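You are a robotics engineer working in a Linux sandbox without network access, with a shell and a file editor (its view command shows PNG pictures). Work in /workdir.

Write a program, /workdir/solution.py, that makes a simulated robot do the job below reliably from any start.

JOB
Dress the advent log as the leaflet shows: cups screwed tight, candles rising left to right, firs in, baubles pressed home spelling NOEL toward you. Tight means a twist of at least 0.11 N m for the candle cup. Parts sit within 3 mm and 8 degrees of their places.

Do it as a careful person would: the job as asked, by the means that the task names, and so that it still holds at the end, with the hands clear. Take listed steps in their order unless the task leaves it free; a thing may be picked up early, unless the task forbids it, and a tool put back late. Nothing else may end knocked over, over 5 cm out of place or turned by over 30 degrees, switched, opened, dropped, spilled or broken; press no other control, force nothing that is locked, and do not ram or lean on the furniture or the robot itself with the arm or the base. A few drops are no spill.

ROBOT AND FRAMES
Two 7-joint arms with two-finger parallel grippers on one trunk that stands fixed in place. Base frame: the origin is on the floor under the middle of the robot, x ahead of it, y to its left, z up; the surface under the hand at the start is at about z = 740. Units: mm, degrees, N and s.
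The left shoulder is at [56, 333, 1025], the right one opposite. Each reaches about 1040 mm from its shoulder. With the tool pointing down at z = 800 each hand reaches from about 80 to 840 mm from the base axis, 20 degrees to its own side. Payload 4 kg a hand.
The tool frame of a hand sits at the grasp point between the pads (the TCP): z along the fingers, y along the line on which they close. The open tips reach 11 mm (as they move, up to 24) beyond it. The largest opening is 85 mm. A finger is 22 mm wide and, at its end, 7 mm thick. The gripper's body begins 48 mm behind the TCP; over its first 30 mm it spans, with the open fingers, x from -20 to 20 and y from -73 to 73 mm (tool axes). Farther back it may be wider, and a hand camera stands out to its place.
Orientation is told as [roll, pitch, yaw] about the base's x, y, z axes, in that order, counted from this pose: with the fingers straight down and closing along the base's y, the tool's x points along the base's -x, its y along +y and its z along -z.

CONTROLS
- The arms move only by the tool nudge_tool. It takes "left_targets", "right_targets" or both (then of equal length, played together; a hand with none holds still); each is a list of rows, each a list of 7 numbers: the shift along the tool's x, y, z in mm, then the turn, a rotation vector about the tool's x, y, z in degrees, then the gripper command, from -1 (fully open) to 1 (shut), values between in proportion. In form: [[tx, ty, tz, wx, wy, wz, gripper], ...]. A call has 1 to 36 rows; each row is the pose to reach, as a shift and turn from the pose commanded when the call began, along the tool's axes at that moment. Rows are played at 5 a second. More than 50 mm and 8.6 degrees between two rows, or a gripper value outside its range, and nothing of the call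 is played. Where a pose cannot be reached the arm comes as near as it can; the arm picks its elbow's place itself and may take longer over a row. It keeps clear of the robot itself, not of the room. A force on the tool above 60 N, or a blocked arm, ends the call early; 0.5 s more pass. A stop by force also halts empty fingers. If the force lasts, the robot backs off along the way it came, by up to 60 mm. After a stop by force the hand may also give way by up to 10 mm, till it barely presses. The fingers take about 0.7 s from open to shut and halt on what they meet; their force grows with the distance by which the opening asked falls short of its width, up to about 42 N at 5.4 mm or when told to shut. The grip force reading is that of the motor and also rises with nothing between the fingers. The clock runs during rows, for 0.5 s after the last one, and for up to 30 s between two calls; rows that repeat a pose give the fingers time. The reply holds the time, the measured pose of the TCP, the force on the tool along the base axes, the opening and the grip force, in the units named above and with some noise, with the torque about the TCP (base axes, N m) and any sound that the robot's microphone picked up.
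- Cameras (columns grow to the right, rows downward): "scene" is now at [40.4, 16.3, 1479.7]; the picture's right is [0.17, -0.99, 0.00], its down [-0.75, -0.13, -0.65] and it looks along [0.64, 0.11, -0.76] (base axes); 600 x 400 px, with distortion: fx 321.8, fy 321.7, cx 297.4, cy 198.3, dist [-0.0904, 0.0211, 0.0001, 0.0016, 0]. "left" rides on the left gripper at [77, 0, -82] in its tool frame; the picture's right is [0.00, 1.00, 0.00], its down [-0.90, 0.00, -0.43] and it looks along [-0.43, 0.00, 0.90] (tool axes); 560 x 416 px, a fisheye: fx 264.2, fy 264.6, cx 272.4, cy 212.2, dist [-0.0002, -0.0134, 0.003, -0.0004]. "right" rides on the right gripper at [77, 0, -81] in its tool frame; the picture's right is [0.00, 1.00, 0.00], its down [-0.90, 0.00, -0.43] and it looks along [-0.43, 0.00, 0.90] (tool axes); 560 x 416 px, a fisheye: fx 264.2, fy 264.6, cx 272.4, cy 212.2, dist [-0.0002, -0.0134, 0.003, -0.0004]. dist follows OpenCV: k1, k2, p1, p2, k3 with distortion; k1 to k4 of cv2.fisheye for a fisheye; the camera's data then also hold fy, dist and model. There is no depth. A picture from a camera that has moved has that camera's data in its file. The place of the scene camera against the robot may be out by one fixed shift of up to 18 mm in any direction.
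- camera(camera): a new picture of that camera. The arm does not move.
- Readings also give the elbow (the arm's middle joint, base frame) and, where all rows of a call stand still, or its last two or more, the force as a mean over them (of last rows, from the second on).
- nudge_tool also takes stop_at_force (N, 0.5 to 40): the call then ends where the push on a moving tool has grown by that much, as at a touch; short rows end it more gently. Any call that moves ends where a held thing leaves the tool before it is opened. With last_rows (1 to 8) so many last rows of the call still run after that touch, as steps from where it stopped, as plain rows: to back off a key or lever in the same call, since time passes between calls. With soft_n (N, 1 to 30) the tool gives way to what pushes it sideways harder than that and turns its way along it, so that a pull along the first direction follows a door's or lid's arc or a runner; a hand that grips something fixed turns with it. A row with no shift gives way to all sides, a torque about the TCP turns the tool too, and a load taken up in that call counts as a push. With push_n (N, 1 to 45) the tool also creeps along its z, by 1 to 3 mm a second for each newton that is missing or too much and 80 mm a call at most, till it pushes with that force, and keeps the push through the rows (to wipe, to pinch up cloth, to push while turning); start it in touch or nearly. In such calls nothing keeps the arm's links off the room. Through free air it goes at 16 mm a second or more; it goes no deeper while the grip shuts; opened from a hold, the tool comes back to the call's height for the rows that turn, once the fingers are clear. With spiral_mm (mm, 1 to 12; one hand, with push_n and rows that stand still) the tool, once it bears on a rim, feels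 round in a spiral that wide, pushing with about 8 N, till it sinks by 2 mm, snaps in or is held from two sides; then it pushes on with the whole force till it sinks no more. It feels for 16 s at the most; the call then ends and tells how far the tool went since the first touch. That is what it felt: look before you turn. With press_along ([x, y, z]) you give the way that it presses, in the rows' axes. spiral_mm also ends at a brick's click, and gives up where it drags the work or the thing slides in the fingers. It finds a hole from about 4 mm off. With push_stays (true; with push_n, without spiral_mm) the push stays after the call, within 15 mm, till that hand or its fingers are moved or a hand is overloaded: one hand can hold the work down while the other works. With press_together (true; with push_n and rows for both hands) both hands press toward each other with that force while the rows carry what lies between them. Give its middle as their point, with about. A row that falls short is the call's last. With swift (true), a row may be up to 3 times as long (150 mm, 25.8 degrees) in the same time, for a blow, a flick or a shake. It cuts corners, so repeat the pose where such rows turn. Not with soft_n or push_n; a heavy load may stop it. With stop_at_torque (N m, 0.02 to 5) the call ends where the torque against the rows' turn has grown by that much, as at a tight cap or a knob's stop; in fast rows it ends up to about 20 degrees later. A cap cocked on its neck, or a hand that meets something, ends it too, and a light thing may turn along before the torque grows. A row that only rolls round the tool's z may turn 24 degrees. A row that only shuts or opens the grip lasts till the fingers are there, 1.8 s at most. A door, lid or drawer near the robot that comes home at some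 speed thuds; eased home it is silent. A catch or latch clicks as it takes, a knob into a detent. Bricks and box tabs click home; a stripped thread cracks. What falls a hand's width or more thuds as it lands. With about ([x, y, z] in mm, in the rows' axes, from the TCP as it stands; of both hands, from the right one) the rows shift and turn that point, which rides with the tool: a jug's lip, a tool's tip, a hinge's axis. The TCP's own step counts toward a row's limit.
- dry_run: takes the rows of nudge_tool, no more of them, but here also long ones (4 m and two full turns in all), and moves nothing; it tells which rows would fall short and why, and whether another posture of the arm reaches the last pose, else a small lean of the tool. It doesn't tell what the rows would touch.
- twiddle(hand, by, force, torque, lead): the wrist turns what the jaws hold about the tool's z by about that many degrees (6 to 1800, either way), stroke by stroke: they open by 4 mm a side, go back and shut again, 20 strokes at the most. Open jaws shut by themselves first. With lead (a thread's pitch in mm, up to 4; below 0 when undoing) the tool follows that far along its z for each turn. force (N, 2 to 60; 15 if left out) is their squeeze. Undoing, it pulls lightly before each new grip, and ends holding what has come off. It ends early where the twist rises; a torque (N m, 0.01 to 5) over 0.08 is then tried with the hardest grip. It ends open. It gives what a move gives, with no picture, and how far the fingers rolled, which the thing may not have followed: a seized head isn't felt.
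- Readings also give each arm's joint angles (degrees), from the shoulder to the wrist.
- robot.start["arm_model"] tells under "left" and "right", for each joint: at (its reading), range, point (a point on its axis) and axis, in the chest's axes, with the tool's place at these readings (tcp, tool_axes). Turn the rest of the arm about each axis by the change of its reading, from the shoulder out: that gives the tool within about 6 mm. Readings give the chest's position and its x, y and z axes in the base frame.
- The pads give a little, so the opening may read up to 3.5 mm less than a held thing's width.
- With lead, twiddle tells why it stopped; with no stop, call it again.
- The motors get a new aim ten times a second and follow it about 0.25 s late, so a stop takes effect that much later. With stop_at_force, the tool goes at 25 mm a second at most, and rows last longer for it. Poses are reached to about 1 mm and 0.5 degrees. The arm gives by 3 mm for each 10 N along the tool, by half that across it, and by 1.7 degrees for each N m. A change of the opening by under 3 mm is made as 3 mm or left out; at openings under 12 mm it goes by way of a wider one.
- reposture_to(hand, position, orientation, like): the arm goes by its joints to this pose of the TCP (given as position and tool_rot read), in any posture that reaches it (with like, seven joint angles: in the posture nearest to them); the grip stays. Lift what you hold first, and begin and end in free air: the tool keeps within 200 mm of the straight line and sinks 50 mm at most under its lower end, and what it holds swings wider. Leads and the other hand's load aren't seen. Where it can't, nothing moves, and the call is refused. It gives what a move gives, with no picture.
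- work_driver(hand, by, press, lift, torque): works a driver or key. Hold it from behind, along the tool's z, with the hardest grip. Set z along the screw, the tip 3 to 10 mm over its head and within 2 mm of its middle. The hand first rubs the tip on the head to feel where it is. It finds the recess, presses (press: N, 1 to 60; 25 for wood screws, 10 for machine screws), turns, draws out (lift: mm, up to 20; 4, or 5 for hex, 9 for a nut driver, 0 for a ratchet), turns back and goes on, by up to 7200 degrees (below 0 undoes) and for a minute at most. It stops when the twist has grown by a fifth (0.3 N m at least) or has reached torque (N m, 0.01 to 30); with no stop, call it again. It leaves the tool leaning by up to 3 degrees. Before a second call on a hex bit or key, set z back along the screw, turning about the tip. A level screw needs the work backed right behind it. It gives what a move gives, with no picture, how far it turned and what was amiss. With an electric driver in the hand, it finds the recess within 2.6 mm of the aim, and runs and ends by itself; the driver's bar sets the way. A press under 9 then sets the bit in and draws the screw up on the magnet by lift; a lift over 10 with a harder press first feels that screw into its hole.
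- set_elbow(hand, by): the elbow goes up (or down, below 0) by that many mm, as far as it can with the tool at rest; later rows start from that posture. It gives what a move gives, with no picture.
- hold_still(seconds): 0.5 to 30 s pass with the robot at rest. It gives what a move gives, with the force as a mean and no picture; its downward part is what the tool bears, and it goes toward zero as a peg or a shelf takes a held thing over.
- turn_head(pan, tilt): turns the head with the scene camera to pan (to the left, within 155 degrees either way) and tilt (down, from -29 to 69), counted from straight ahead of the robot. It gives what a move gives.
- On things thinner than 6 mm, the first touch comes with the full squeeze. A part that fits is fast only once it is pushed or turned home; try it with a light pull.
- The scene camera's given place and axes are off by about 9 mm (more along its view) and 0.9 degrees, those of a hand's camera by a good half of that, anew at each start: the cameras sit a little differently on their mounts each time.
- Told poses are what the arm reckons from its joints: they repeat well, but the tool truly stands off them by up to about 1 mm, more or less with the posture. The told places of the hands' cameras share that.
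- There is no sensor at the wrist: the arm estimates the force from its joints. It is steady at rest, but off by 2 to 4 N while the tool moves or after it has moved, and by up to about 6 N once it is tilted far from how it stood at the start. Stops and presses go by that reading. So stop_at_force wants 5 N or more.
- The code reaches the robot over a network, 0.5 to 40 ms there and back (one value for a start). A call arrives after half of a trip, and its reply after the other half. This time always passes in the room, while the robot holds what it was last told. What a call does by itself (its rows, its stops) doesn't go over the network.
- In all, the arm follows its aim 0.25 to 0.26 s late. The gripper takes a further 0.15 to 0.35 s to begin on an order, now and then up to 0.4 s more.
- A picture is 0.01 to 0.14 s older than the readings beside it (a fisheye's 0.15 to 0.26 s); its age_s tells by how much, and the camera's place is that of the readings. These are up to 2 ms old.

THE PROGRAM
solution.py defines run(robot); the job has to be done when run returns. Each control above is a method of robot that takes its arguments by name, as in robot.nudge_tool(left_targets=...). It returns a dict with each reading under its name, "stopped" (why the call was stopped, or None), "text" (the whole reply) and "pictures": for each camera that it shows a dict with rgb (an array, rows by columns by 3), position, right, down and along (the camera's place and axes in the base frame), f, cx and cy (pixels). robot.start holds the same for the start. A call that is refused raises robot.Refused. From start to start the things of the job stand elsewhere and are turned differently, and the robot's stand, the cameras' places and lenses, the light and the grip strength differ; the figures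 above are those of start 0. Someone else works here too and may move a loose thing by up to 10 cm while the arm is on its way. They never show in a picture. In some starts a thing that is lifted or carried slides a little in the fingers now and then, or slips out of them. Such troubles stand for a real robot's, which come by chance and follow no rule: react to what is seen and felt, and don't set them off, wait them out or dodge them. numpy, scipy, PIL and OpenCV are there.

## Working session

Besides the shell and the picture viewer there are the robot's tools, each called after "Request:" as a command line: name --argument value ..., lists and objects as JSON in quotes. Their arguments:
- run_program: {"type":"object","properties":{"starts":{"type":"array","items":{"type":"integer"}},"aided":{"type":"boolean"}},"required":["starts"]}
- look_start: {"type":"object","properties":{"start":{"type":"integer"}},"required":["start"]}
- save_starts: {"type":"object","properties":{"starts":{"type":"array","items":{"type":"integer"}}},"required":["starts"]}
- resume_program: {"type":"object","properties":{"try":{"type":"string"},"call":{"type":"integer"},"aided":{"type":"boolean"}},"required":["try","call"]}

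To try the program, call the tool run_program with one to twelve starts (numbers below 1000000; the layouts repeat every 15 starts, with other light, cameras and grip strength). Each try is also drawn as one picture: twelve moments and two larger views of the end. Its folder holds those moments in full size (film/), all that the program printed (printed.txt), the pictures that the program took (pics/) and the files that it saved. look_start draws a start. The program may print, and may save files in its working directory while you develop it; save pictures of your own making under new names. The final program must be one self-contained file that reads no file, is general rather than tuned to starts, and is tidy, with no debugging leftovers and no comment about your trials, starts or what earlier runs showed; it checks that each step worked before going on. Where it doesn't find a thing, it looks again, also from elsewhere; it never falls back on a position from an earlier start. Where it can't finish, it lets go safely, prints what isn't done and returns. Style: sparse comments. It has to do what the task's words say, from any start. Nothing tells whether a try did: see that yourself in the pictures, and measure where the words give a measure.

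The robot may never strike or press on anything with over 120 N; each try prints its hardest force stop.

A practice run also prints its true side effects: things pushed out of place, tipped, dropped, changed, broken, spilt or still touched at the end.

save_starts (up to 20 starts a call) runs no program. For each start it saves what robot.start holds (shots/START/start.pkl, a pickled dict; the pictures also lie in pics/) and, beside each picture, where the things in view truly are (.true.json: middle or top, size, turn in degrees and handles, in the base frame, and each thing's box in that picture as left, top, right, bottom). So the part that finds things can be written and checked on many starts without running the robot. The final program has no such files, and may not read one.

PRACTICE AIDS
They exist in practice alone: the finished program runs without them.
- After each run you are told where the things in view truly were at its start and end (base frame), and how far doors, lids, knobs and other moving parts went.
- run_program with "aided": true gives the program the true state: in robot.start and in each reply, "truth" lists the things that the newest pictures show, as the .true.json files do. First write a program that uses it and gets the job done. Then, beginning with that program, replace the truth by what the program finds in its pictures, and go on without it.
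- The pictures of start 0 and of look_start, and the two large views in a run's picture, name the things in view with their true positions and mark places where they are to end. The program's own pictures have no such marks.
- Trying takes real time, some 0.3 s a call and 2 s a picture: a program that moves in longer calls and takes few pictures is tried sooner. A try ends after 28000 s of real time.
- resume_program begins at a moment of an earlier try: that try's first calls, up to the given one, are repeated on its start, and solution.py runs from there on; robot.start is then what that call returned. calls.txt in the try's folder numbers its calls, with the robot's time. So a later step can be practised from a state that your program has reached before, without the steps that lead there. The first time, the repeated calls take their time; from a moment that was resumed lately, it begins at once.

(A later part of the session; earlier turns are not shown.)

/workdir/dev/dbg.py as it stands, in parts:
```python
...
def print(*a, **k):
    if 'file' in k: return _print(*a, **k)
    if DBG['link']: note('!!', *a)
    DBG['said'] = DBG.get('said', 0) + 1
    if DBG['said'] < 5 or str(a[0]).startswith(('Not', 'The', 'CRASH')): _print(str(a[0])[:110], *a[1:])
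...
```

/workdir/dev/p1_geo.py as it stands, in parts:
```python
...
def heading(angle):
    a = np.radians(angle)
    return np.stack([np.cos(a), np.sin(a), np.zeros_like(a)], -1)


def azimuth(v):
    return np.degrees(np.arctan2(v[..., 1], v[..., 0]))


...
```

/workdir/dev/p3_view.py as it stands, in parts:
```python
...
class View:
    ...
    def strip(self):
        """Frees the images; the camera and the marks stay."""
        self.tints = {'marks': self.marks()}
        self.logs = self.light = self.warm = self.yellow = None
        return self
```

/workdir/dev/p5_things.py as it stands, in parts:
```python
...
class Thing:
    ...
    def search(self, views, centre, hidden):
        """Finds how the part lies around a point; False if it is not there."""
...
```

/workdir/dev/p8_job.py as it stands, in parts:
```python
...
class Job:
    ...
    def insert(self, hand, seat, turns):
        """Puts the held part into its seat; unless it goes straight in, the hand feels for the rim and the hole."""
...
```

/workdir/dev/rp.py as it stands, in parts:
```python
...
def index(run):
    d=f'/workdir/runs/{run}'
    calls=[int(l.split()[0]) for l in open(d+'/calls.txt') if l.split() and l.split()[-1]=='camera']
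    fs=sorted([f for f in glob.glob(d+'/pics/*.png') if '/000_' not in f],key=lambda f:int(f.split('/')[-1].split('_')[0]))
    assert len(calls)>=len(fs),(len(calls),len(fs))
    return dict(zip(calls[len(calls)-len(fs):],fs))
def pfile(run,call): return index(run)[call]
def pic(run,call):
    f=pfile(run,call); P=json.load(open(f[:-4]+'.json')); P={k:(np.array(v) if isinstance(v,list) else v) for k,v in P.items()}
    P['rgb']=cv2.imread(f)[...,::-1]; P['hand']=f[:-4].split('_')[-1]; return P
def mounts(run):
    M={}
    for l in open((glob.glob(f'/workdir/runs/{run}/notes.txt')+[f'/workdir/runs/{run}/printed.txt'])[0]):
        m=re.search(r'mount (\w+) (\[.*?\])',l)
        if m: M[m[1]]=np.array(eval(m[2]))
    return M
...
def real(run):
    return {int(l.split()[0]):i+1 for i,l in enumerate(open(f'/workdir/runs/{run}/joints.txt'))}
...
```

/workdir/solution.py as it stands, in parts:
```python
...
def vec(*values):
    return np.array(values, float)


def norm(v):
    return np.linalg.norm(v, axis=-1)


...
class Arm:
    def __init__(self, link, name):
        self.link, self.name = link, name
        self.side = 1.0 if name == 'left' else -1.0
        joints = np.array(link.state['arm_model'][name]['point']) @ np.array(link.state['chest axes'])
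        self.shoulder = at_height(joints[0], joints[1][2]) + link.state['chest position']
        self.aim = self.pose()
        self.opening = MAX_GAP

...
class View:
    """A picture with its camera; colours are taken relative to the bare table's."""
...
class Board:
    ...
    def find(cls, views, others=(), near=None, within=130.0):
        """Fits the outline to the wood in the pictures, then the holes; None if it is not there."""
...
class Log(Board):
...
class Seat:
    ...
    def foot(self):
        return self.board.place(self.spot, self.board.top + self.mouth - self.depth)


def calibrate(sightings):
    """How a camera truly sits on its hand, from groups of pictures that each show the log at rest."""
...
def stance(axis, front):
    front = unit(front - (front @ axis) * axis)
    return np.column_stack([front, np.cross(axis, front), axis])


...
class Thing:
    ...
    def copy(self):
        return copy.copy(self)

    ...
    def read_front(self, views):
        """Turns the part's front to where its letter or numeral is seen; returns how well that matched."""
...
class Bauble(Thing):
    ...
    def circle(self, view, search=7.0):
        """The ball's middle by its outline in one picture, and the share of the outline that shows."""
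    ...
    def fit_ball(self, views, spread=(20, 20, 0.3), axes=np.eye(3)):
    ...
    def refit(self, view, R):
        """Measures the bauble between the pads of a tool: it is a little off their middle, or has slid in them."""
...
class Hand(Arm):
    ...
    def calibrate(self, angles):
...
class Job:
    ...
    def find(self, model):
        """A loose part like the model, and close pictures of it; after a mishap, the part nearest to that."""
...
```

View /workdir/v/a.png

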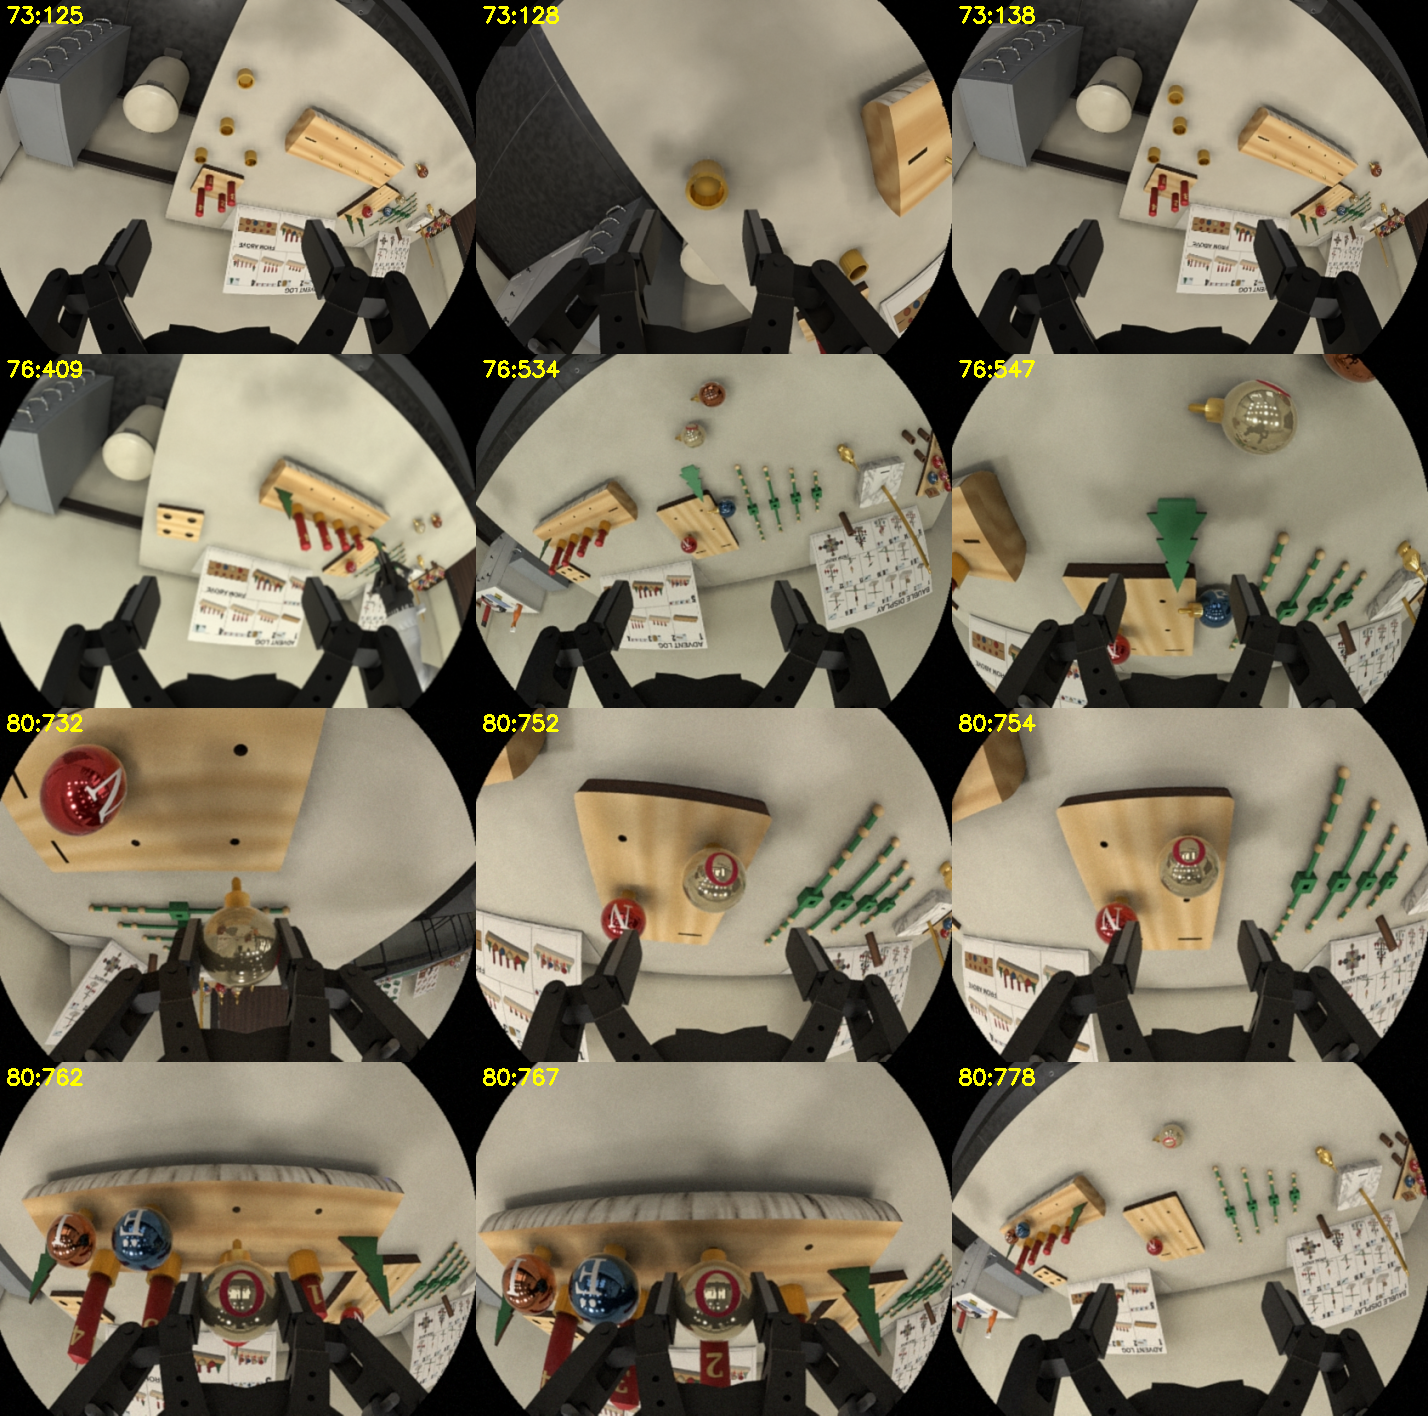

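```bash
cd /workdir/dev; grep -n "def read_front" -B14 -A42 p5_things.py; grep -n "LEGIBLE" p*.py; grep -n "class Bauble" -A75 p5_things.py
```

```text
206-        best = max(best, refined(best.copy().flip()), key=merit)
207-        self.foot, self.R, self.match, self.cover = best.foot, best.R, best.match, best.cover
208-        return self.match > 0.8 and self.cover > self.COVER
209-
210-    def rest_on(self, floor):
211-        """Squares the part to a level on which it nearly stands or lies."""
212-        if abs(self.body()[:, 2].min() - floor) < 4:
213-            for direction in (self.axis, self.front):
214-                if abs(direction[2]) > 0.988:
215-                    self.rotate(turn_onto(direction, UP * direction[2]), self.middle)
216-            if abs(self.axis[2]) < 0.1:
217-                self.rotate(turn_onto(self.axis, at_height(self.axis, 0)), self.middle)
218-            self.foot = self.foot + (floor - self.body()[:, 2].min()) * UP
219-
220:    def read_front(self, views):
221-        """Turns the part's front to where its letter or numeral is seen; returns how well that matched."""
222-        height, glyph = self.label()
223-        spins, rises = np.meshgrid(np.arange(-180.0, 180.0), np.arange(-13.0, 13.1, 0.5))
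224-        radius = self.girth(height + rises)
225-        points = self.foot + (heading(spins) * radius[..., None] + (height + rises)[..., None] * UP) @ self.R.T
226-        normals = unit(points - self.hub(height + rises))
227-        near = slice(180 - 42, 180 + 43)
228-        flat = np.dstack([radius * np.sin(np.radians(spins)), rises])[:, near]
229-        line = np.vstack([np.linspace(a, b, 25) for stroke in GLYPHS[glyph] for a, b in zip(stroke, stroke[1:])])
230-        wanted = np.array([np.exp(-(KDTree(line).query(flat - (0, rise))[0] / 1.3) ** 2).ravel()
231-                           for rise in np.arange(-3, 3.1, 0.75)])
232-        scores = np.zeros(360)
233-        for view in views:
234-            ink = view.at(self.ink(view), points)
235-            weight = np.clip(3 * np.sum(normals * unit(view.origin - points), -1) - 0.9, 0, 1)
236-            for i in range(360):
237-                w, seen = (np.roll(image, 180 - i, 1)[:, near].ravel() for image in (weight, ink))
238-                if w.mean() > 0.45:
239-                    a, b = wanted - (wanted @ w)[:, None] / w.sum(), seen - seen @ w / w.sum()
240-                    scores[i] = max(scores[i], *(a @ (w * b) / np.sqrt(a ** 2 @ w * ((b * b + 0.003) @ w))))
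241-        if scores.max() > self.LEGIBLE:
242-            self.R = self.R @ turn([0, 0, scores.argmax() - 180])
243-        return scores.max()
244-
245-
246-class Window:
247-    """The piece of a picture around a part."""
248-
249-    def __init__(self, view, thing, hidden):
250-        pixels = view.project(thing.body())
251-        self.view = view
252-        self.low = np.clip(pixels.min(0) - 18, 0, view.size).astype(int)
253-        high = np.clip(pixels.max(0) + 18, 0, view.size).astype(int)
254-        self.shape = tuple(high - self.low)[::-1] if (high - self.low).min() > 20 else None
255-        if self.shape:
256-            solids = [item.screen(view, thing.body()) if isinstance(item, Board) else [item] for item in hidden]
257-            self.shown = 1 - cv2.dilate(self.draw(sum(solids, [])), np.ones((3, 3)))
258-            box = slice(self.low[1], high[1]), slice(self.low[0], high[0])
259-            self.own, self.bare = (image[box] * self.shown for image in thing.evidence(view))
260-
261-    def draw(self, solids):
262-        return self.view.draw(solids, self.low, self.shape, 4)
p5_things.py:47:    LEGIBLE = 0.45
p5_things.py:241:        if scores.max() > self.LEGIBLE:
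p5_things.py:500:            return self.read_front(views[:1]) > self.LEGIBLE or self.holder != Log.name
p8_job.py:376:            if thing.read_front([view]) < thing.LEGIBLE and isinstance(thing, Bauble):
p8_job.py:445:            off = wrap(azimuth(thing.front) - yaw) if thing.read_front([view]) > thing.LEGIBLE else 95.0
383:class Bauble(Thing):
384-    name, tint, length, width = 'bauble', 'brass', 67.0, 45.0
385-    RADIUS, STEM, LYING = 22.5, 44.5, 62.0
386-    SPARE, GIVE, RESTS = 13.0, 16.0, (LYING,)
387-    COLOURS = {'N': 'red', 'O': 'champagne', 'E': 'blue', 'L': 'copper'}
388-    pieces = turned((0, 2.0), (14, 2.5)) + turned((14, 7.3), (23, 7.3))
389-    ball = np.vstack(turned(*[(44.5 - 22.5 * np.cos(a), 22.5 * np.sin(a)) for a in np.linspace(0, np.pi, 11)]))
390-
391-    def __init__(self, centre, letter, R=None):
392-        super().__init__(centre, R)
393-        self.letter, self.foot = letter, self.foot - self.STEM * self.axis
394-
395-    @property
396-    def middle(self):
397-        return self.point(self.STEM)
398-
399-    def bulk(self):
400-        return self.solids() + [self.sphere()]
401-
402-    def relief(self):
403-        rise = np.sqrt(np.maximum(self.RADIUS ** 2 - norm(GRID - self.middle[:2]) ** 2, 0))
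404-        return np.maximum(super().relief(), (rise > 0) * (self.middle[2] + rise))
405-
406-    def sink(self, depth):
407-        self.pieces = Bauble.pieces[1:] if depth else Bauble.pieces
408-        return self
409-
410-    def resembles(self, other):
411-        return other.name == self.name and other.letter == self.letter
412-
413-    def grips(self):
414-        if self.standing:
415-            poses = [tool(azimuth(-self.front) + aside, lean) for lean in (22, 16) for aside in (0, 8, -8, 16, -16)]
416-        elif abs(self.tilt - self.LYING) < 10:
417-            poses = [tool(azimuth(self.axis) + aside, lean) for lean in (-30, -36) for aside in (0, 12, -12)]
418-        else:
419-            poses = []
420-        return [(self.middle - 7 * R[:, 2], R) for R in poses]
421-
422-    def loose_grips(self):
423-        along = azimuth(self.axis)
424-        yaws = sorted(by_nearness(0), key=lambda y: abs(wrap(2 * y)) + abs(wrap(y + along + 60)) / 6)
425-        facings = [tool(along + y, lean) for lean in LEANS[:3] for y in yaws if abs(wrap(2 * y)) <= 100]
426-        return [(self.middle - 7 * R[:, 2], R) for R in facings]
427-
428-    def sphere(self):
429-        return self.foot + self.ball @ self.R.T
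430-
431-    def label(self):
432-        return self.STEM + 4.5, self.letter
433-
434-    def girth(self, heights):
435-        return np.sqrt(self.RADIUS ** 2 - (heights - self.STEM) ** 2)
436-
437-    def hub(self, heights):
438-        return self.middle
439-
440-    def ink(self, view):
441-        return view.tint('red') if self.letter == 'O' else np.clip(np.exp(view.logs.min(-1)), 0, 0.9)
442-
443-    def circle(self, view, search=7.0):
444-        """The ball's middle by its outline in one picture, and the share of the outline that shows."""
445-        centre = self.middle
446-        a, b = across(unit(centre - view.origin))
447-        distance = norm(centre - view.origin)
448-        radius = (self.RADIUS - 0.5) * distance / np.sqrt(distance ** 2 - self.RADIUS ** 2)
449-        around = heading(np.arange(0.0, 360.0, 5.0))[:, :2]
450-        steps = np.arange(-2 * search - 3, 2 * search + 3, 0.25)
451-        points = centre + (radius + steps)[:, None, None] * (around @ np.array([a, b]))
452-        colours = np.dstack([view.at(image, points) for image in (view.light, 2.5 * view.warm, 2.5 * view.yellow)])
453-        edge = np.tanh(norm(ndimage.gaussian_filter1d(colours, 1.5 * distance / 150, 0, order=1)) * distance / 6)
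454-        shifts = np.arange(-search, search + 0.1, 0.5)
455-        tries = np.array(list(itertools.product(shifts, shifts, np.arange(-1.5, 1.6, 0.5))))
456-        basis = np.column_stack([around, np.ones(len(around))])
457-        rim, columns = tries @ basis.T, np.arange(len(around))
458-        rows = np.round((rim - steps[0]) / 0.25).astype(int)
```

```bash
cd /workdir/dev; cat > /tmp/m.py <<'E'
import sys; sys.path.insert(0,'/workdir/dev')
from rp import *
import cv2,numpy as np
ims=[]
for r,c in (('025_start76',380),('025_start76',387),('025_start76',405),('025_start76',408),('025_start76',588),('025_start73',365),('025_start73',474),('025_start80',455),('024_start66',446)):
    ix=index(r); c=min([k for k in ix if ix[k].endswith('left.png')],key=lambda k:abs(k-c))
    im=cv2.imread(pfile(r,c))
    cv2.putText(im,f'{r[-2:]}:{c}',(6,22),0,0.7,(0,255,255),2); ims.append(im)
cv2.imwrite('/workdir/v/a.png',np.vstack([np.hstack(ims[i:i+3]) for i in (0,3,6)]))
E
python3 /tmp/m.py; grep -n "class Fir" -A62 p5_things.py
```

```text
349:class Fir(Thing):
350-    name, tint, length, width = 'fir', 'green', 92.0, 4.0
351-    POSTURES = Thing.POSTURES + [(106, 90), (102, 45), (102, -45)]
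352-    COVER, BALANCE = 0.3, 0.37
353-    EDGES = {-1.0: 30.0, 20.0: 48.0, 43.0: 34.5}  # height of a finger on the edge: the width there
354-    crown = [slab(11.5, 48, 34, 23), slab(34, 34.5, 57.5, 16.5), slab(57.5, 21.5, 91, 0.5)]
355-    pieces = crown + [slab(0, 30, 12, 30)]
356-
357-    def sink(self, depth):
358-        self.pieces = self.crown if depth else Fir.pieces
359-        return self
360-
361-    def span(self, p, R):
362-        if abs(self.front @ R[:, 1]) > 0.7:
363-            return self.width
364-        height = (p + 22 * R[:, 2] - self.foot) @ self.axis
365-        return self.EDGES[min(self.EDGES, key=lambda edge: abs(edge - height))]
366-
367-    def by_edges(self, heights, leans):
368-        down = -self.front * np.sign(self.front[2])
369-        facings = [stance(down, side * self.axis) @ turn([0, lean, 0]) for lean in leans for side in (-1, 1)]
370-        return [grip for R in facings if R[2, 2] < -0.5 for height in heights
371-                for grip in self.pinches(height, [R], tip_reach(self.EDGES[height]) + 0.2, 17)]
372-
373-    def grips(self):
374-        if self.tilt > 40:
375-            return self.by_edges([-1.0], [0])
376-        return [(self.point(height), stance(-self.axis, side * self.R[:, 1]))
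377-                for height in (72, 84) for side in (-1, 1)]
378-
379-    def loose_grips(self):
380-        return self.grips() if self.tilt < 40 else self.by_edges(self.EDGES, LEANS)
381-
382-
383-class Bauble(Thing):
384-    name, tint, length, width = 'bauble', 'brass', 67.0, 45.0
385-    RADIUS, STEM, LYING = 22.5, 44.5, 62.0
386-    SPARE, GIVE, RESTS = 13.0, 16.0, (LYING,)
387-    COLOURS = {'N': 'red', 'O': 'champagne', 'E': 'blue', 'L': 'copper'}
388-    pieces = turned((0, 2.0), (14, 2.5)) + turned((14, 7.3), (23, 7.3))
389-    ball = np.vstack(turned(*[(44.5 - 22.5 * np.cos(a), 22.5 * np.sin(a)) for a in np.linspace(0, np.pi, 11)]))
390-
391-    def __init__(self, centre, letter, R=None):
392-        super().__init__(centre, R)
393-        self.letter, self.foot = letter, self.foot - self.STEM * self.axis
394-
395-    @property
396-    def middle(self):
397-        return self.point(self.STEM)
398-
399-    def bulk(self):
400-        return self.solids() + [self.sphere()]
401-
402-    def relief(self):
403-        rise = np.sqrt(np.maximum(self.RADIUS ** 2 - norm(GRID - self.middle[:2]) ** 2, 0))
404-        return np.maximum(super().relief(), (rise > 0) * (self.middle[2] + rise))
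405-
406-    def sink(self, depth):
407-        self.pieces = Bauble.pieces[1:] if depth else Bauble.pieces
408-        return self
409-
410-    def resembles(self, other):
411-        return other.name == self.name and other.letter == self.letter
```

View /workdir/v/a.png

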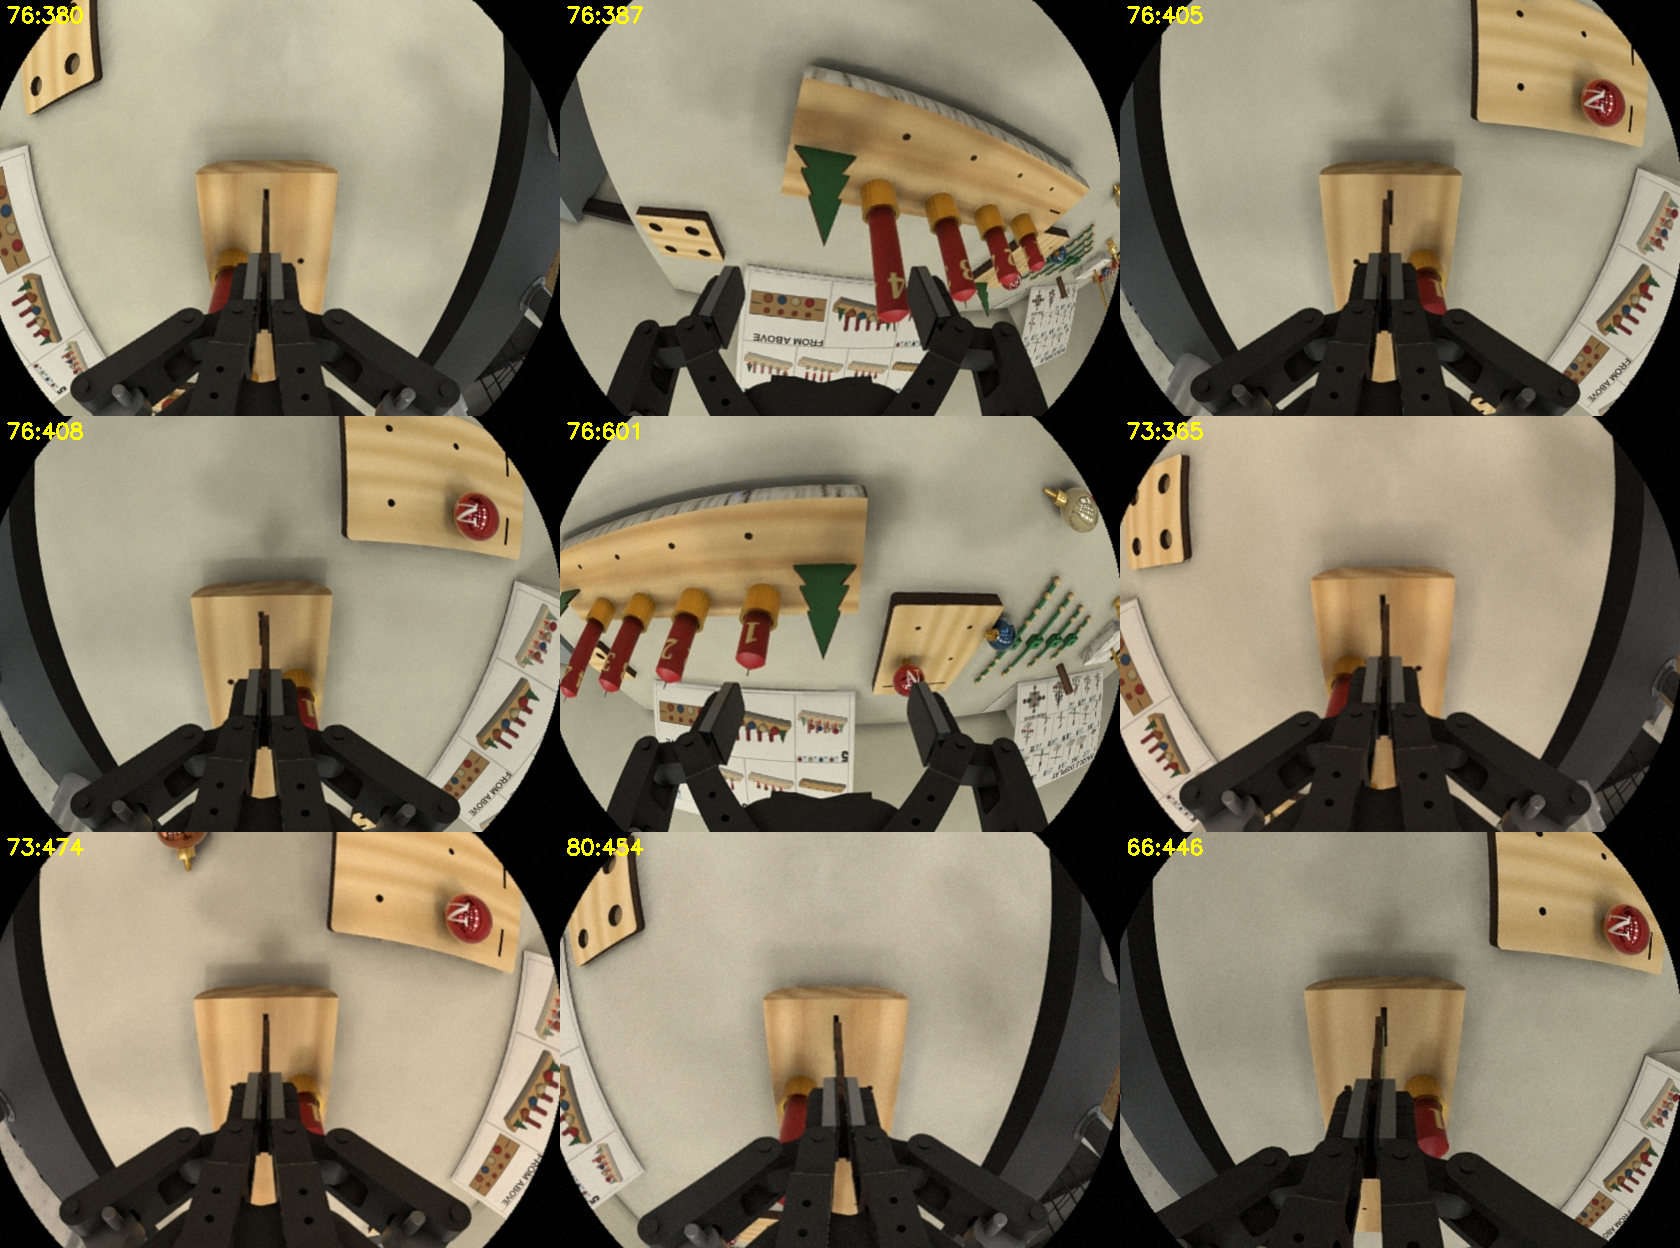

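```bash
cd /workdir/dev; cat > /tmp/s.py <<'E'
import glob,re,collections
res=collections.defaultdict(list); reads=collections.defaultdict(list)
for f in sorted(glob.glob('/workdir/runs/*/notes.txt')):
    run=f.split('/')[-2]
    if int(run[:3])<17: continue
    cur=None;pk=[];held=None
    for l in open(f):
        m=re.search(r'\] take (\w+)',l)
        if m: held=m[1]; pk=[]
        m=re.search(r'\] poke (\(.*?\)) (\S+)(.*)',l)
        if m: pk.append((m[1],m[2],m[3].split('err')[-1].strip()))
        if ('] leave' in l or 'does not go in' in l or 'twiddle' in l) and pk:
            res[held].append((run,len(pk),pk[-1][0],pk[0][2],'FAIL' if 'not go' in l else '')); pk=[]
        m=re.search(r'\] read (\w) (\S+)',l)
        if m: reads[m[1]].append(float(m[2]))
for k,v in res.items():
    print(k,len(v),'first',sum(x[1]==1 for x in v),'fails',sum(bool(x[4]) for x in v))
for x in res['fir']:
    if x[1]>1: print(*x)
import numpy as np
for k in 'NOEL': print(k,np.histogram(reads[k],np.arange(0,1.01,.1))[0])
E
python3 /tmp/s.py; sed -n 458,505p p5_things.py
```

```text
fir 44 first 28 fails 2
bauble 218 first 189 fails 14
cup 98 first 70 fails 12
candle 89 first 84 fails 3
020_start45 11 (0, -2.4) [-0.8 -0.6 -0.8] 
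020_start54 6 (0, 1.2) [ 0.4  0.2 -0.3] 
020_start55 4 (1.5, 0) [ 0.   1.  -0.2] 
021_start47 5 (-1.5, 0) [ 0.5  0.2 -0.4] 
021_start47 3 (0, 0) [ 0.4  0.5 -0.4] 
021_start50 10 (0, 2.4) [ 0.6 -0.5 -0.1] 
021_start53 6 (0, 1.2) [-1.6  0.5  0. ] 
021_start54 17 (-4.5, 0) [-0.1  0.1  0.1] FAIL
022_start48 3 (0, 0) [ 0.3  0.7 -0.1] 
022_start51 3 (0, 0) [ 0.3  1.2 -0. ] 
022_start57 5 (-1.5, 0) [ 0.4 -0.   0.2] 
022_start58 7 (0, -1.2) [-1.7  0.   0. ] 
022_start58 17 (-4.5, 0) [ 3.  3. -1.] FAIL
022_start58 11 (0, -2.4) [6.4 0.7 1.9] 
024_start65 6 (0, 1.2) [-1.2  0.2  0.4] 
024_start66 14 (-1.8, 1.4) [-0.2 -2.  -0.1] 
N [  0  14  12   0   0   0  49 206  23   0]
O [ 26   6  23   4   2  29  60 154 353   0]
E [  0   6  20   0   0   0  96 173   0   0]
L [  2  44   0   1  16 199 217   0   0   0]
        rows = np.round((rim - steps[0]) / 0.25).astype(int)
        outside = edge[np.minimum(rows + 10, len(steps) - 1), columns]
        best = (edge[rows, columns] - 0.4 * outside).mean(1).argmax()
        near = np.clip(rows[best] + np.arange(-5, 6)[:, None], 0, len(steps) - 1)
        weight = edge[near, columns] ** 3 + 1e-6
        found, strength = np.average(steps[near], 0, weight), edge[near, columns].max(0)
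        fit = least_squares(lambda x: (basis @ x - found) * strength, tries[best], loss='soft_l1', f_scale=0.25).x
        seen = centre + fit[0] * a + fit[1] * b
        share = np.mean((abs(basis @ fit - found) < 0.6) & (strength > 0.35))
        return view.origin + (seen - view.origin) * radius / (radius + fit[2]), share

    def fit_ball(self, views, spread=(20, 20, 0.3), axes=np.eye(3)):
        rows, shares = [axes.T / vec(*spread)[:, None]], []
        targets = [rows[0] @ self.middle]
        for view in views:
            centre, share = self.circle(view)
            shares.append(share)
            if share > 0.35:
                along, scale = unit(centre - view.origin), norm(centre - view.origin) / 150
                rows.append(np.array([*across(along), along / 6 / scale]) * share / (0.5 * scale))
                targets.append(rows[-1] @ centre)
        self.foot = np.linalg.lstsq(np.vstack(rows), np.concatenate(targets), rcond=None)[0] - self.STEM * self.axis
        self.roundness = max(shares)
        return self

    def likeness(self, view):
        """How well a picture shows a mirror ball of this letter's colour here, from 0 to 1."""
        centre, share = self.circle(view)
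        a, b = across(unit(centre - view.origin))
        disc = np.array([centre + u * a + v * b for u in range(-18, 19, 3) for v in range(-18, 19, 3)
                         if np.hypot(u, v) < 19])
        colour = view.at(view.tint(self.COLOURS[self.letter]), disc).mean()
        glitter = view.at(view.light, disc).std()
        return share * min(colour / 0.5, 1) * min(glitter / 0.12, 1)

    def fit_pin(self, views, hidden=()):
        return self.fit(views, (0, 0, 0), (15, 15, 0), self.R, self.middle, [self.sphere(), *hidden], (2, 1))

    def find_again(self, views, hidden):
        if self.fit_ball(views).roundness < 0.6 or self.likeness(views[0]) < 0.5:
            return False
        if self.holder:
            return self.read_front(views[:1]) > self.LEGIBLE or self.holder != Log.name
        self.fit_pin(views, hidden)
        if abs(self.tilt - self.LYING) < 7:
            self.rotate(turn(unit(np.cross(UP, self.axis)) * (self.LYING - self.tilt)), self.middle)
        return True
```

```bash
cd /workdir/dev; python3 rp.py 025_start80 | cut -c1-520; cat > /tmp/a2.py <<'E'
import sys; sys.path.insert(0,'/workdir/dev'); sys.path.insert(0,'/workdir')
import solution as s, numpy as np
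from rp import *
np.set_printoptions(precision=2,suppress=True,linewidth=200)
run='025_start80'
ix=index(run); L=[c for c in ix if ix[c].endswith('left.png')]
V=lambda c,m=np.zeros(6): s.View(pic(run,c),m)
g1=[V(c) for c in L[1:5]]
l1=s.Log.find(g1)
m=s.calibrate([(l1,g1)]); print(m,l1.pose)
for c in (762,767,824,832):
    v=V(c,m); P=pic(run,c)
    # tool axes from camera axes
    Cl=np.array([[0,1,0],[-0.9,0,-0.43],[-0.43,0,0.9]]); Cl/=np.linalg.norm(Cl,axis=1)[:,None]
    R=v.told.T@Cl; p=P['position']-R@s.CAMERA
    b=s.Bauble(p+7*R[:,2],'O',s.stance(s.UP,s.vec(-1,0,0)))
    ce,sh=b.circle(v); print(c,'tcp',p,'seen',(ce-b.middle)@R,sh,'read',b.copy().read_front([v]))
    f0=b.foot.copy(); b.refit(v,R); print('   refit',(b.foot-f0)@R,'read',b.copy().read_front([v]))
    ce,sh=b.circle(v); print('   again seen',(ce-b.middle)@R,sh)
    f0=b.foot.copy(); b.refit(v,R); print('   refit',(b.foot-f0)@R,'read',b.copy().read_front([v]))
E
python3 /tmp/a2.py
```

```text
5l 6r 10l 13l 15l 17l 25r 28r 30r 32r 36l 37r 39l 41l 57r 69r 75l 76r 78l 85r 103l 104r 106l 113r 130l 131r 134l 143r 162l 163r 165l 173r 189l 190r 192l 195l 198l 203r 206r 209r 213l 214r 216r 218r 221r 224r 227r 235r 247l 248r 251r 258r 268l 269r 272r 279r 291l 292r 295r 304r 314l 315r 318r 322r 332r 342r 346l 347r 350r 354r 364r 374r 378l 379r 382r 386r 397r 407r 411l 412r 415r 418r 428r 435r 439l 440r 443l 454l 455r 543l 547l 548r 552l 562l 570l 574l 575r 577l 580l 588l 595l 598l 606l 610l 617l 622l 623r 625l 62
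[-3.83  0.11 -7.24 -0.1   0.5   0.23] [702.27 -82.32 103.76]
762 tcp [441.71 -28.63 865.91] seen [ 0.59  1.34 -2.67] 0.9861111111111112 read 0.7907047514020881
   refit [-1.43  0.   -0.  ] read 0.7282013549445907
   again seen [ 1.81  1.38 -2.07] 1.0
   refit [-0.1  0.  -0. ] read 0.7193736115879845
767 tcp [440.75 -28.39 826.92] seen [ 0.96  0.95 -2.55] 0.9861111111111112 read 0.7832510791009218
   refit [-1.07 -0.    0.  ] read 0.7443585263366485
   again seen [ 1.83  0.94 -2.14] 0.9861111111111112
   refit [-0.13 -0.    0.  ] read 0.7403907012009002
824 tcp [440.56 -28.7  827.12] seen [ 0.72  0.91 -2.26] 0.9722222222222222 read 0.7930820758781005
   refit [-1.05  0.   -0.  ] read 0.7603909450049939
   again seen [ 1.67  1.32 -1.92] 1.0
   refit [-0.11  0.   -0.  ] read 0.7592186339216657
832 tcp [434.92 -28.28 871.18] seen [-3.44 -1.9  -3.04] 0.4027777777777778 read 0.3436353526853213
   refit [ 0.    0.   -6.29] read 0.31883057190751024
   again seen [10.13  6.45 -1.11] 0.5833333333333334
   refit [-0.   -0.    9.64] read 0.3324624637140408
```

```bash
cd /workdir/dev; sed -n '754,779p' ../runs/025_start80/calls.txt | awk '{printf "%s %s %s| ",$1,$2,substr($4,1,6)}'; echo; cat > /tmp/a3.py <<'E'
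import sys; sys.path.insert(0,'/workdir/dev'); sys.path.insert(0,'/workdir')
import solution as s, numpy as np, itertools
from rp import *
np.set_printoptions(precision=2,suppress=True,linewidth=200)
run='025_start80'
V=lambda c,m=np.zeros(6): s.View(pic(run,c),m)
g1=[V(c) for c in (10,13,15,17)]; g2=[V(c) for c in (192,195,198)]
l1=s.Log.find(g1); l2=s.Log.find(g2)
s.calibrate([(l1,g1)])
m=s.calibrate([(l1,g1),(l2,g2)]); print(m,l2.pose)
Cl=np.array([[0,1,0],[-0.9,0,-0.43],[-0.43,0,0.9]]); Cl/=np.linalg.norm(Cl,axis=1)[:,None]
def tp(c):
    v=V(c,m); R=v.told.T@Cl; return v,v.picture['position']-R@s.CAMERA,R
A,B=tp(762),tp(767)
for dx,dz in itertools.product((-1.5,0,1.5),(5.5,7,8.5,10)):
    h=s.vec(dx,0,dz); out=[]
    for v,p,R in (A,B):
        b=s.Bauble(p+R@h,'O',s.stance(s.UP,s.vec(-1,0,0)))
        b.refit(v,R); h=(b.middle-p)@R
        out.append('%s read %.2f'%(h,b.read_front([v])))
    print(dx,dz,*out)
E
python3 /tmp/a3.py
```

```text
754 1862.3 camera| 755 1863.2 nudge_| 756 1865.5 nudge_| 757 1867.3 nudge_| 758 1868.2 nudge_| 759 1869.3 nudge_| 760 1870.7 set_el| 761 1874.6 nudge_| 762 1874.6 camera| 763 1877.2 nudge_| 764 1878.1 nudge_| 765 1879.0 nudge_| 766 1881.5 nudge_| 767 1881.5 camera| 768 1883.1 nudge_| 769 1888.3 nudge_| 770 1891.0 nudge_| 771 1892.2 nudge_| 772 1894.0 nudge_| 773 1895.3 nudge_| 774 1897.0 nudge_| 775 1898.7 set_el| 776 1903.6 nudge_| 777 1906.5 nudge_| 778 1906.5 camera| 779 1906.5 camera| 
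[-5.52 -0.38 -6.86 -0.22  0.85  0.14] [471.69 -61.05 -90.23]
-1.5 5.5 [-0.1  0.   5.5] read 0.78 [0.44 0.   5.5 ] read 0.82
-1.5 7 [-1.14  0.    7.  ] read 0.74 [2.33 0.   3.49] read 0.84
-1.5 8.5 [-2.27  0.    8.5 ] read 0.69 [1.29 0.   4.44] read 0.84
-1.5 10 [-3.31  0.   10.  ] read 0.63 [1.68 0.   4.21] read 0.84
0 5.5 [0.41 0.   5.5 ] read 0.82 [0.73 0.   5.5 ] read 0.81
0 7 [-0.73  0.    7.  ] read 0.77 [-0.88  0.    7.  ] read 0.76
0 8.5 [-1.76  0.    8.5 ] read 0.72 [1.54 0.   4.47] read 0.83
0 10 [0.   0.   5.54] read 0.79 [0.72 0.   5.54] read 0.81
1.5 5.5 [0.81 0.   5.5 ] read 0.82 [0.7 0.  5.5] read 0.81
1.5 7 [1.5  0.   4.04] read 0.85 [1.64 0.   4.04] read 0.85
1.5 8.5 [1.5  0.   4.11] read 0.85 [1.61 0.   4.11] read 0.85
1.5 10 [1.5  0.   4.49] read 0.84 [1.48 0.   4.49] read 0.83
```

```bash
cd /workdir/dev; sed -i '/^for dx,dz in/,$d' /tmp/a3.py; cat >> /tmp/a3.py <<'E'
rng=np.random.default_rng(0); res=[]
for i in range(150):
    h0=h=s.vec(0,0,7)+rng.normal(0,1,3)*(1.2,.4,1.2); out=[]
    Rb=s.stance(s.UP,s.heading(180+rng.normal(0,5)))
    for v,p,R in (A,B):
        b=s.Bauble(p+R@h,'O',Rb)
        b.refit(v,R); h=(b.middle-p)@R
        r=b.read_front([v]); Rb=b.R; out+=[*h,r,s.azimuth(b.front)]
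    res.append([*h0,*out])
res=np.array(res); print(res[np.argsort(res[:,-2])[:6]]); print(np.percentile(res[:,-2],[0,5,50,100]), np.percentile(res[:,-1]%360,[0,5,50,95,100]))
E
time python3 /tmp/a3.py
```

```text
[-5.52 -0.38 -6.86 -0.22  0.85  0.14] [471.69 -61.05 -90.23]
[[ -0.79   0.37   7.06  -1.27   0.37   7.06   0.74 179.01  -8.27   0.37  12.61   0.37 179.01]
 [ -0.3   -0.57   6.77  -0.57  -0.57   6.77   0.77 176.9   -8.13  -0.57  12.24   0.37 176.9 ]
 [ -0.52   0.21   6.43  -0.61   0.21   6.43   0.77 178.94  -8.24   0.21  11.99   0.37 178.94]
 [  0.07   0.16   6.68  -0.57   0.17   6.68   0.78 178.68  -8.12   0.17  12.16   0.37 178.68]
 [ -0.01   0.31   6.27  -0.47   0.31   6.27   0.78 179.07  -8.11   0.31  11.87   0.38 179.07]
 [ -0.57  -0.4    6.16  -0.18  -0.4    6.16   0.79 177.63  -7.79  -0.4   11.81   0.38 177.63]]
[0.37 0.38 0.8  0.86] [173.92 175.95 177.75 179.94 180.47]
real	0m26.722s
user	0m48.755s
sys	0m2.606s
```

```bash
cd /workdir/dev; cat > /tmp/a4.py <<'E'
import sys; sys.path.insert(0,'/workdir/dev'); sys.path.insert(0,'/workdir')
import solution as s, numpy as np, glob, re, pickle
from rp import *
np.set_printoptions(precision=1,suppress=True,linewidth=200)
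Cl=np.array([[0,1,0],[-0.9,0,-0.43],[-0.43,0,0.9]]); Cl/=np.linalg.norm(Cl,axis=1)[:,None]
rng=np.random.default_rng(0); tot=0; rows=[]
for f in sorted(glob.glob('/workdir/runs/02[0-4]*/notes.txt')):
    run=f.split('/')[-2]; held=None
    try: ix=index(run); m=mounts(run)['left']; rl=real(run)
    except Exception as e: continue
    for l in open(f):
        k=re.search(r'\] take (\w+) (\w?)',l)
        if k: held=k[1],k[2]
        k=re.match(r'\[(\d+) \S+\] hold1 err (\[.*?\]).*tool (\[.*\])',l)
        if k and held[0]=='bauble':
            n=rl.get(int(k[1]),int(k[1]))
            if n not in ix or not ix[n].endswith('left.png'): continue
            v=s.View(pic(run,n),m); R=v.told.T@Cl; p=v.picture['position']-R@s.CAMERA
            out=[]
            for i in range(6):
                h=s.vec(0,0,7)+rng.normal(0,1,3)*(.8,.3,.8)
                b=s.Bauble(p+R@h,held[1],s.stance(s.UP,s.vec(-1,0,0)))
                c,sh=b.circle(v); seen=(c-b.middle)@R
                slid=(b.copy().fit_ball([v],(0.01,1,8),R).foot-b.foot)@R[:,2]
                out.append([*seen,sh,slid])
            out=np.array(out); tot+=1
            hit=(out[:,3]>.6)&(abs(out[:,0])>3)
            if hit.any():
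                err=np.array([float(x) for x in k[2][1:-1].split()])
                print(run,n,held[1],hit.sum(),'seen',out[hit,:3].mean(0),'slid %.1f'%out[hit,4].mean(),'| true',-err@R,'| did',k[3])
print(tot)
E
time python3 /tmp/a4.py 2>&1 | cut -c1-150 | tail -60
```

```text
020_start53 1793 N 1 seen [-3.5 -0.3  1.3] slid -2.6 | true [-1.8 -0.2  0.8] | did [-0.3  0.   0. ]
020_start53 1796 N 1 seen [-3.1  1.1  1.5] slid -2.0 | true [-0.9 -0.7  0.6] | did [-0.5 -0.  -0. ]
020_start53 1826 E 1 seen [-3.1  0.1  1.4] slid -1.9 | true [-0.6 -1.2  0.8] | did [0.6 0.  0. ]
020_start53 1853 O 1 seen [ 3.  -0.1 -3.7] slid -0.5 | true [ 0.5 -0.  -0.2] | did [-1.  0. -0.]
020_start53 1877 O 1 seen [-4.3  0.7 -0.2] slid -4.9 | true [-1.2 -0.4  0.5] | did [ 0.2 -0.   0. ]
020_start53 1908 L 1 seen [-4.   0.5 -3. ] slid -7.2 | true [-0.7 -0.5 -4.2] | did [ 0.   0.  -5.3]
020_start53 1946 L 2 seen [-4.7  0.2  0.2] slid -4.9 | true [-0.9 -0.4  0.6] | did [ 0.1 -0.   0. ]
020_start54 1063 N 1 seen [-3.3  0.7  0.8] slid -2.7 | true [-0.4  0.5  0.4] | did [-0.4 -0.  -0. ]
020_start54 1212 E 1 seen [-4.1 -0.3  0.1] slid -4.2 | true [-1.  -0.9  0.7] | did [-0.4  0.   0. ]
020_start55 925 L 1 seen [-3.5  0.1  1.2] slid -2.8 | true [-0.6  0.5  0.5] | did [-0. -0. -0.]
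020_start55 1120 O 1 seen [ 3.5 -1.9 -7.1] slid -3.1 | true [-0.7  0.3  0.3] | did [-0.2 -0.  -0. ]
020_start55 1261 E 1 seen [-3.1  0.6  1.5] slid -2.1 | true [ 0.5  0.1 -0.3] | did [ 0.  0. -0.]
021_start45 600 O 1 seen [-7.9  1.2  5. ] slid -3.2 | true [ 0.5 -0.7  0.1] | did [-1.3 -0.  -0. ]
021_start45 711 L 1 seen [-3.7  1.2  0.5] slid -3.4 | true [ 0.6  0.3 -0.6] | did [ 0. -0.  0.]
021_start45 775 L 1 seen [-3.3  1.1  0.7] slid -2.8 | true [ 0.7 -0.1  0.3] | did [ 0.1  0.  -0. ]
021_start45 813 L 2 seen [-3.3  0.6  1.2] slid -2.3 | true [ 0.3 -0.  -0.4] | did [ 0.5  0.  -0. ]
021_start47 828 N 1 seen [-3.   0.5  1.1] slid -1.9 | true [-0.4  0.  -0.1] | did [-0.4  0.   0. ]
021_start47 832 N 2 seen [-4.2 -0.   2. ] slid -2.2 | true [0.1 0.3 0.2] | did [ 0.1  0.  -0. ]
021_start47 1219 E 1 seen [-3.1  0.   1. ] slid -2.0 | true [-0.6 -0.2 -0.1] | did [-0.5  0.  -0. ]
021_start49 856 E 1 seen [-3.2 -0.  -6. ] slid -8.9 | true [0.6 0.5 0.5] | did [ 0.2 -0.  -0. ]
021_start49 1012 O 3 seen [ 3.7  0.2 -3.6] slid -0.0 | true [ 3.4  0.5 -1. ] | did [ 0.7  0.  -0. ]
021_start49 1135 L 1 seen [-3.5  0.   0.2] slid -3.2 | true [ 0.5 -0.3  0.2] | did [-0.3  0.  -0. ]
021_start49 1140 L 1 seen [-3.8 -0.4  0.4] slid -3.3 | true [ 0.7 -0.3 -0.7] | did [-0.4 -0.  -0. ]
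021_start50 1279 N 1 seen [-3.1  0.   1.2] slid -2.0 | true [ 0.  -0.2 -0.2] | did [-0.4  0.  -0. ]
021_start50 1648 L 2 seen [-3.5  0.4  0.6] slid -2.8 | true [-0.1  0.2 -0.1] | did [-0.9  0.  -0. ]
021_start53 784 N 2 seen [-3.1  0.1  1.4] slid -2.0 | true [-1.1 -1.1  0.2] | did [0.1 0.  0. ]
021_start53 787 N 1 seen [-3.2  0.1  1.4] slid -2.0 | true [-1.  -0.2  0.8] | did [-0. -0. -0.]
021_start53 894 E 4 seen [-3.5  0.1  1.1] slid -2.6 | true [-0.7 -1.   0.6] | did [-0.4  0.   0. ]
021_start53 897 E 1 seen [-3.9  0.1  0.9] slid -3.3 | true [-0.7 -0.4  0.2] | did [0.6 0.  0. ]
021_start53 956 O 2 seen [-4.1  0.2  0.4] slid -4.0 | true [-2.3 -0.8  0.8] | did [-0.8 -0.   0. ]
021_start53 1052 O 4 seen [-3.6  0.5  0.3] slid -3.6 | true [-1.8 -0.8  0.6] | did [-0.8 -0.  -0. ]
021_start53 1115 L 1 seen [-3.1 -0.8  1.5] slid -1.9 | true [-1.2 -0.7  1.2] | did [0.1 0.  0. ]
021_start53 1120 L 3 seen [-3.3 -0.1  1.4] slid -2.3 | true [-1.6 -0.5  0.7] | did [-0.4  0.   0. ]
021_start54 1336 N 1 seen [-3.8 -0.2  0.6] slid -3.4 | true [-1.4 -0.   0. ] | did [-0.8 -0.   0. ]
021_start54 1339 N 1 seen [-3.  -0.8 -1.8] slid -4.9 | true [-0.7  0.5  0.2] | did [ 0.  0. -0.]
021_start54 1386 O 1 seen [-6.5  0.5  1.9] slid -4.8 | true [0.  0.1 0.3] | did [ 0.4  0.  -0. ]
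021_start54 1409 E 4 seen [-4.1  0.3  0.4] slid -3.8 | true [-1.  -0.4 -0.2] | did [-1.3  0.   0. ]
022_start48 886 O 1 seen [ 4.4 -0.2 -3.7] slid 1.0 | true [ 3.3 -0.5 -1.2] | did [0.5 0.  0. ]
022_start48 903 O 4 seen [ 4.1  0.4 -3.2] slid 1.3 | true [ 2.3 -0.4 -1.8] | did [ 0.9 -0.   0. ]
022_start51 722 O 6 seen [8.  0.  0.3] slid 10.0 | true [ 8.4  0.5 -0.7] | did [ 0.  -0.  10.3]
022_start51 870 O 6 seen [ 4.3  0.4 -3. ] slid 1.8 | true [ 3.6 -0.7 -2.5] | did [0.8 0.  0. ]
022_start51 916 O 6 seen [ 5.   0.5 -4.4] slid 1.2 | true [ 2.7 -0.6 -2. ] | did [ 0.6 -0.   0. ]
022_start52 766 N 1 seen [-3.   0.5  1.4] slid -2.0 | true [1.  0.1 0.1] | did [ 0.1 -0.  -0. ]
022_start56 718 E 1 seen [-3.3 -0.6  0.9] slid -2.7 | true [ 0.5  0.9 -0.5] | did [0.6 0.  0. ]
022_start57 700 N 3 seen [-3.5 -0.2  0.7] slid -2.8 | true [-0.8 -0.2  0.3] | did [-0.3  0.   0. ]
022_start57 890 E 1 seen [-3.1  0.1  1.1] slid -2.0 | true [-0.2 -0.6  0.1] | did [0.1 0.  0. ]
022_start58 1095 N 2 seen [-4.3  0.1 -1.7] slid -5.9 | true [ 0.8 -0.5 -0.6] | did [-0.8 -0.   0. ]
022_start58 1230 L 1 seen [-3.3 -0.4  0.7] slid -2.7 | true [1.1 0.1 0.4] | did [ 0. -0.  0.]
022_start59 837 N 3 seen [-3.8  0.  -5.4] slid -8.8 | true [-0.3 -1.  -5.9] | did [-0.   0.  -6.8]
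022_start59 850 N 2 seen [-3.9 -0.3 -5. ] slid -8.6 | true [-0.5 -0.3  0.2] | did [-0.4  0.  -0. ]
022_start59 1000 L 1 seen [-3.5 -0.2  0.7] slid -2.7 | true [ 0.4 -1.1 -0.2] | did [-0.4  0.  -0. ]
024_start65 567 L 2 seen [-3.5 -0.2  1. ] slid -2.7 | true [ 0.7 -0.2  0.3] | did [-0. -0.  0.]
024_start65 663 E 1 seen [-3.4  0.3  0.9] slid -2.8 | true [ 0.6 -0.2 -0.3] | did [ 0. -0.  0.]
024_start65 739 N 4 seen [-3.8 -0.1  1.1] slid -2.9 | true [-0.5 -0.3  0.1] | did [-0.3  0.  -0. ]
024_start65 743 N 2 seen [-3.9  0.5  1.1] slid -3.0 | true [-0.4 -0.2 -0.1] | did [-0.8  0.  -0. ]
024_start66 589 L 1 seen [-3.5 -0.8  0.1] slid -3.3 | true [ 0.5  0.3 -0.4] | did [-0.  0. -0.]
024_start66 629 E 2 seen [-3.1  0.2  0.6] slid -2.5 | true [-0.  -0.2 -0.8] | did [-0.3 -0.  -0. ]
024_start66 651 E 2 seen [-3.6  0.4  0.2] slid -3.3 | true [0.1 0.  0.3] | did [0.1 0.  0. ]
024_start66 773 N 1 seen [-3.8  0.6  0.3] slid -3.4 | true [-0.5 -0.2 -0.2] | did [-0.3 -0.   0. ]
319
real	1m8.489s
user	2m3.682s
sys	0m11.418s
```

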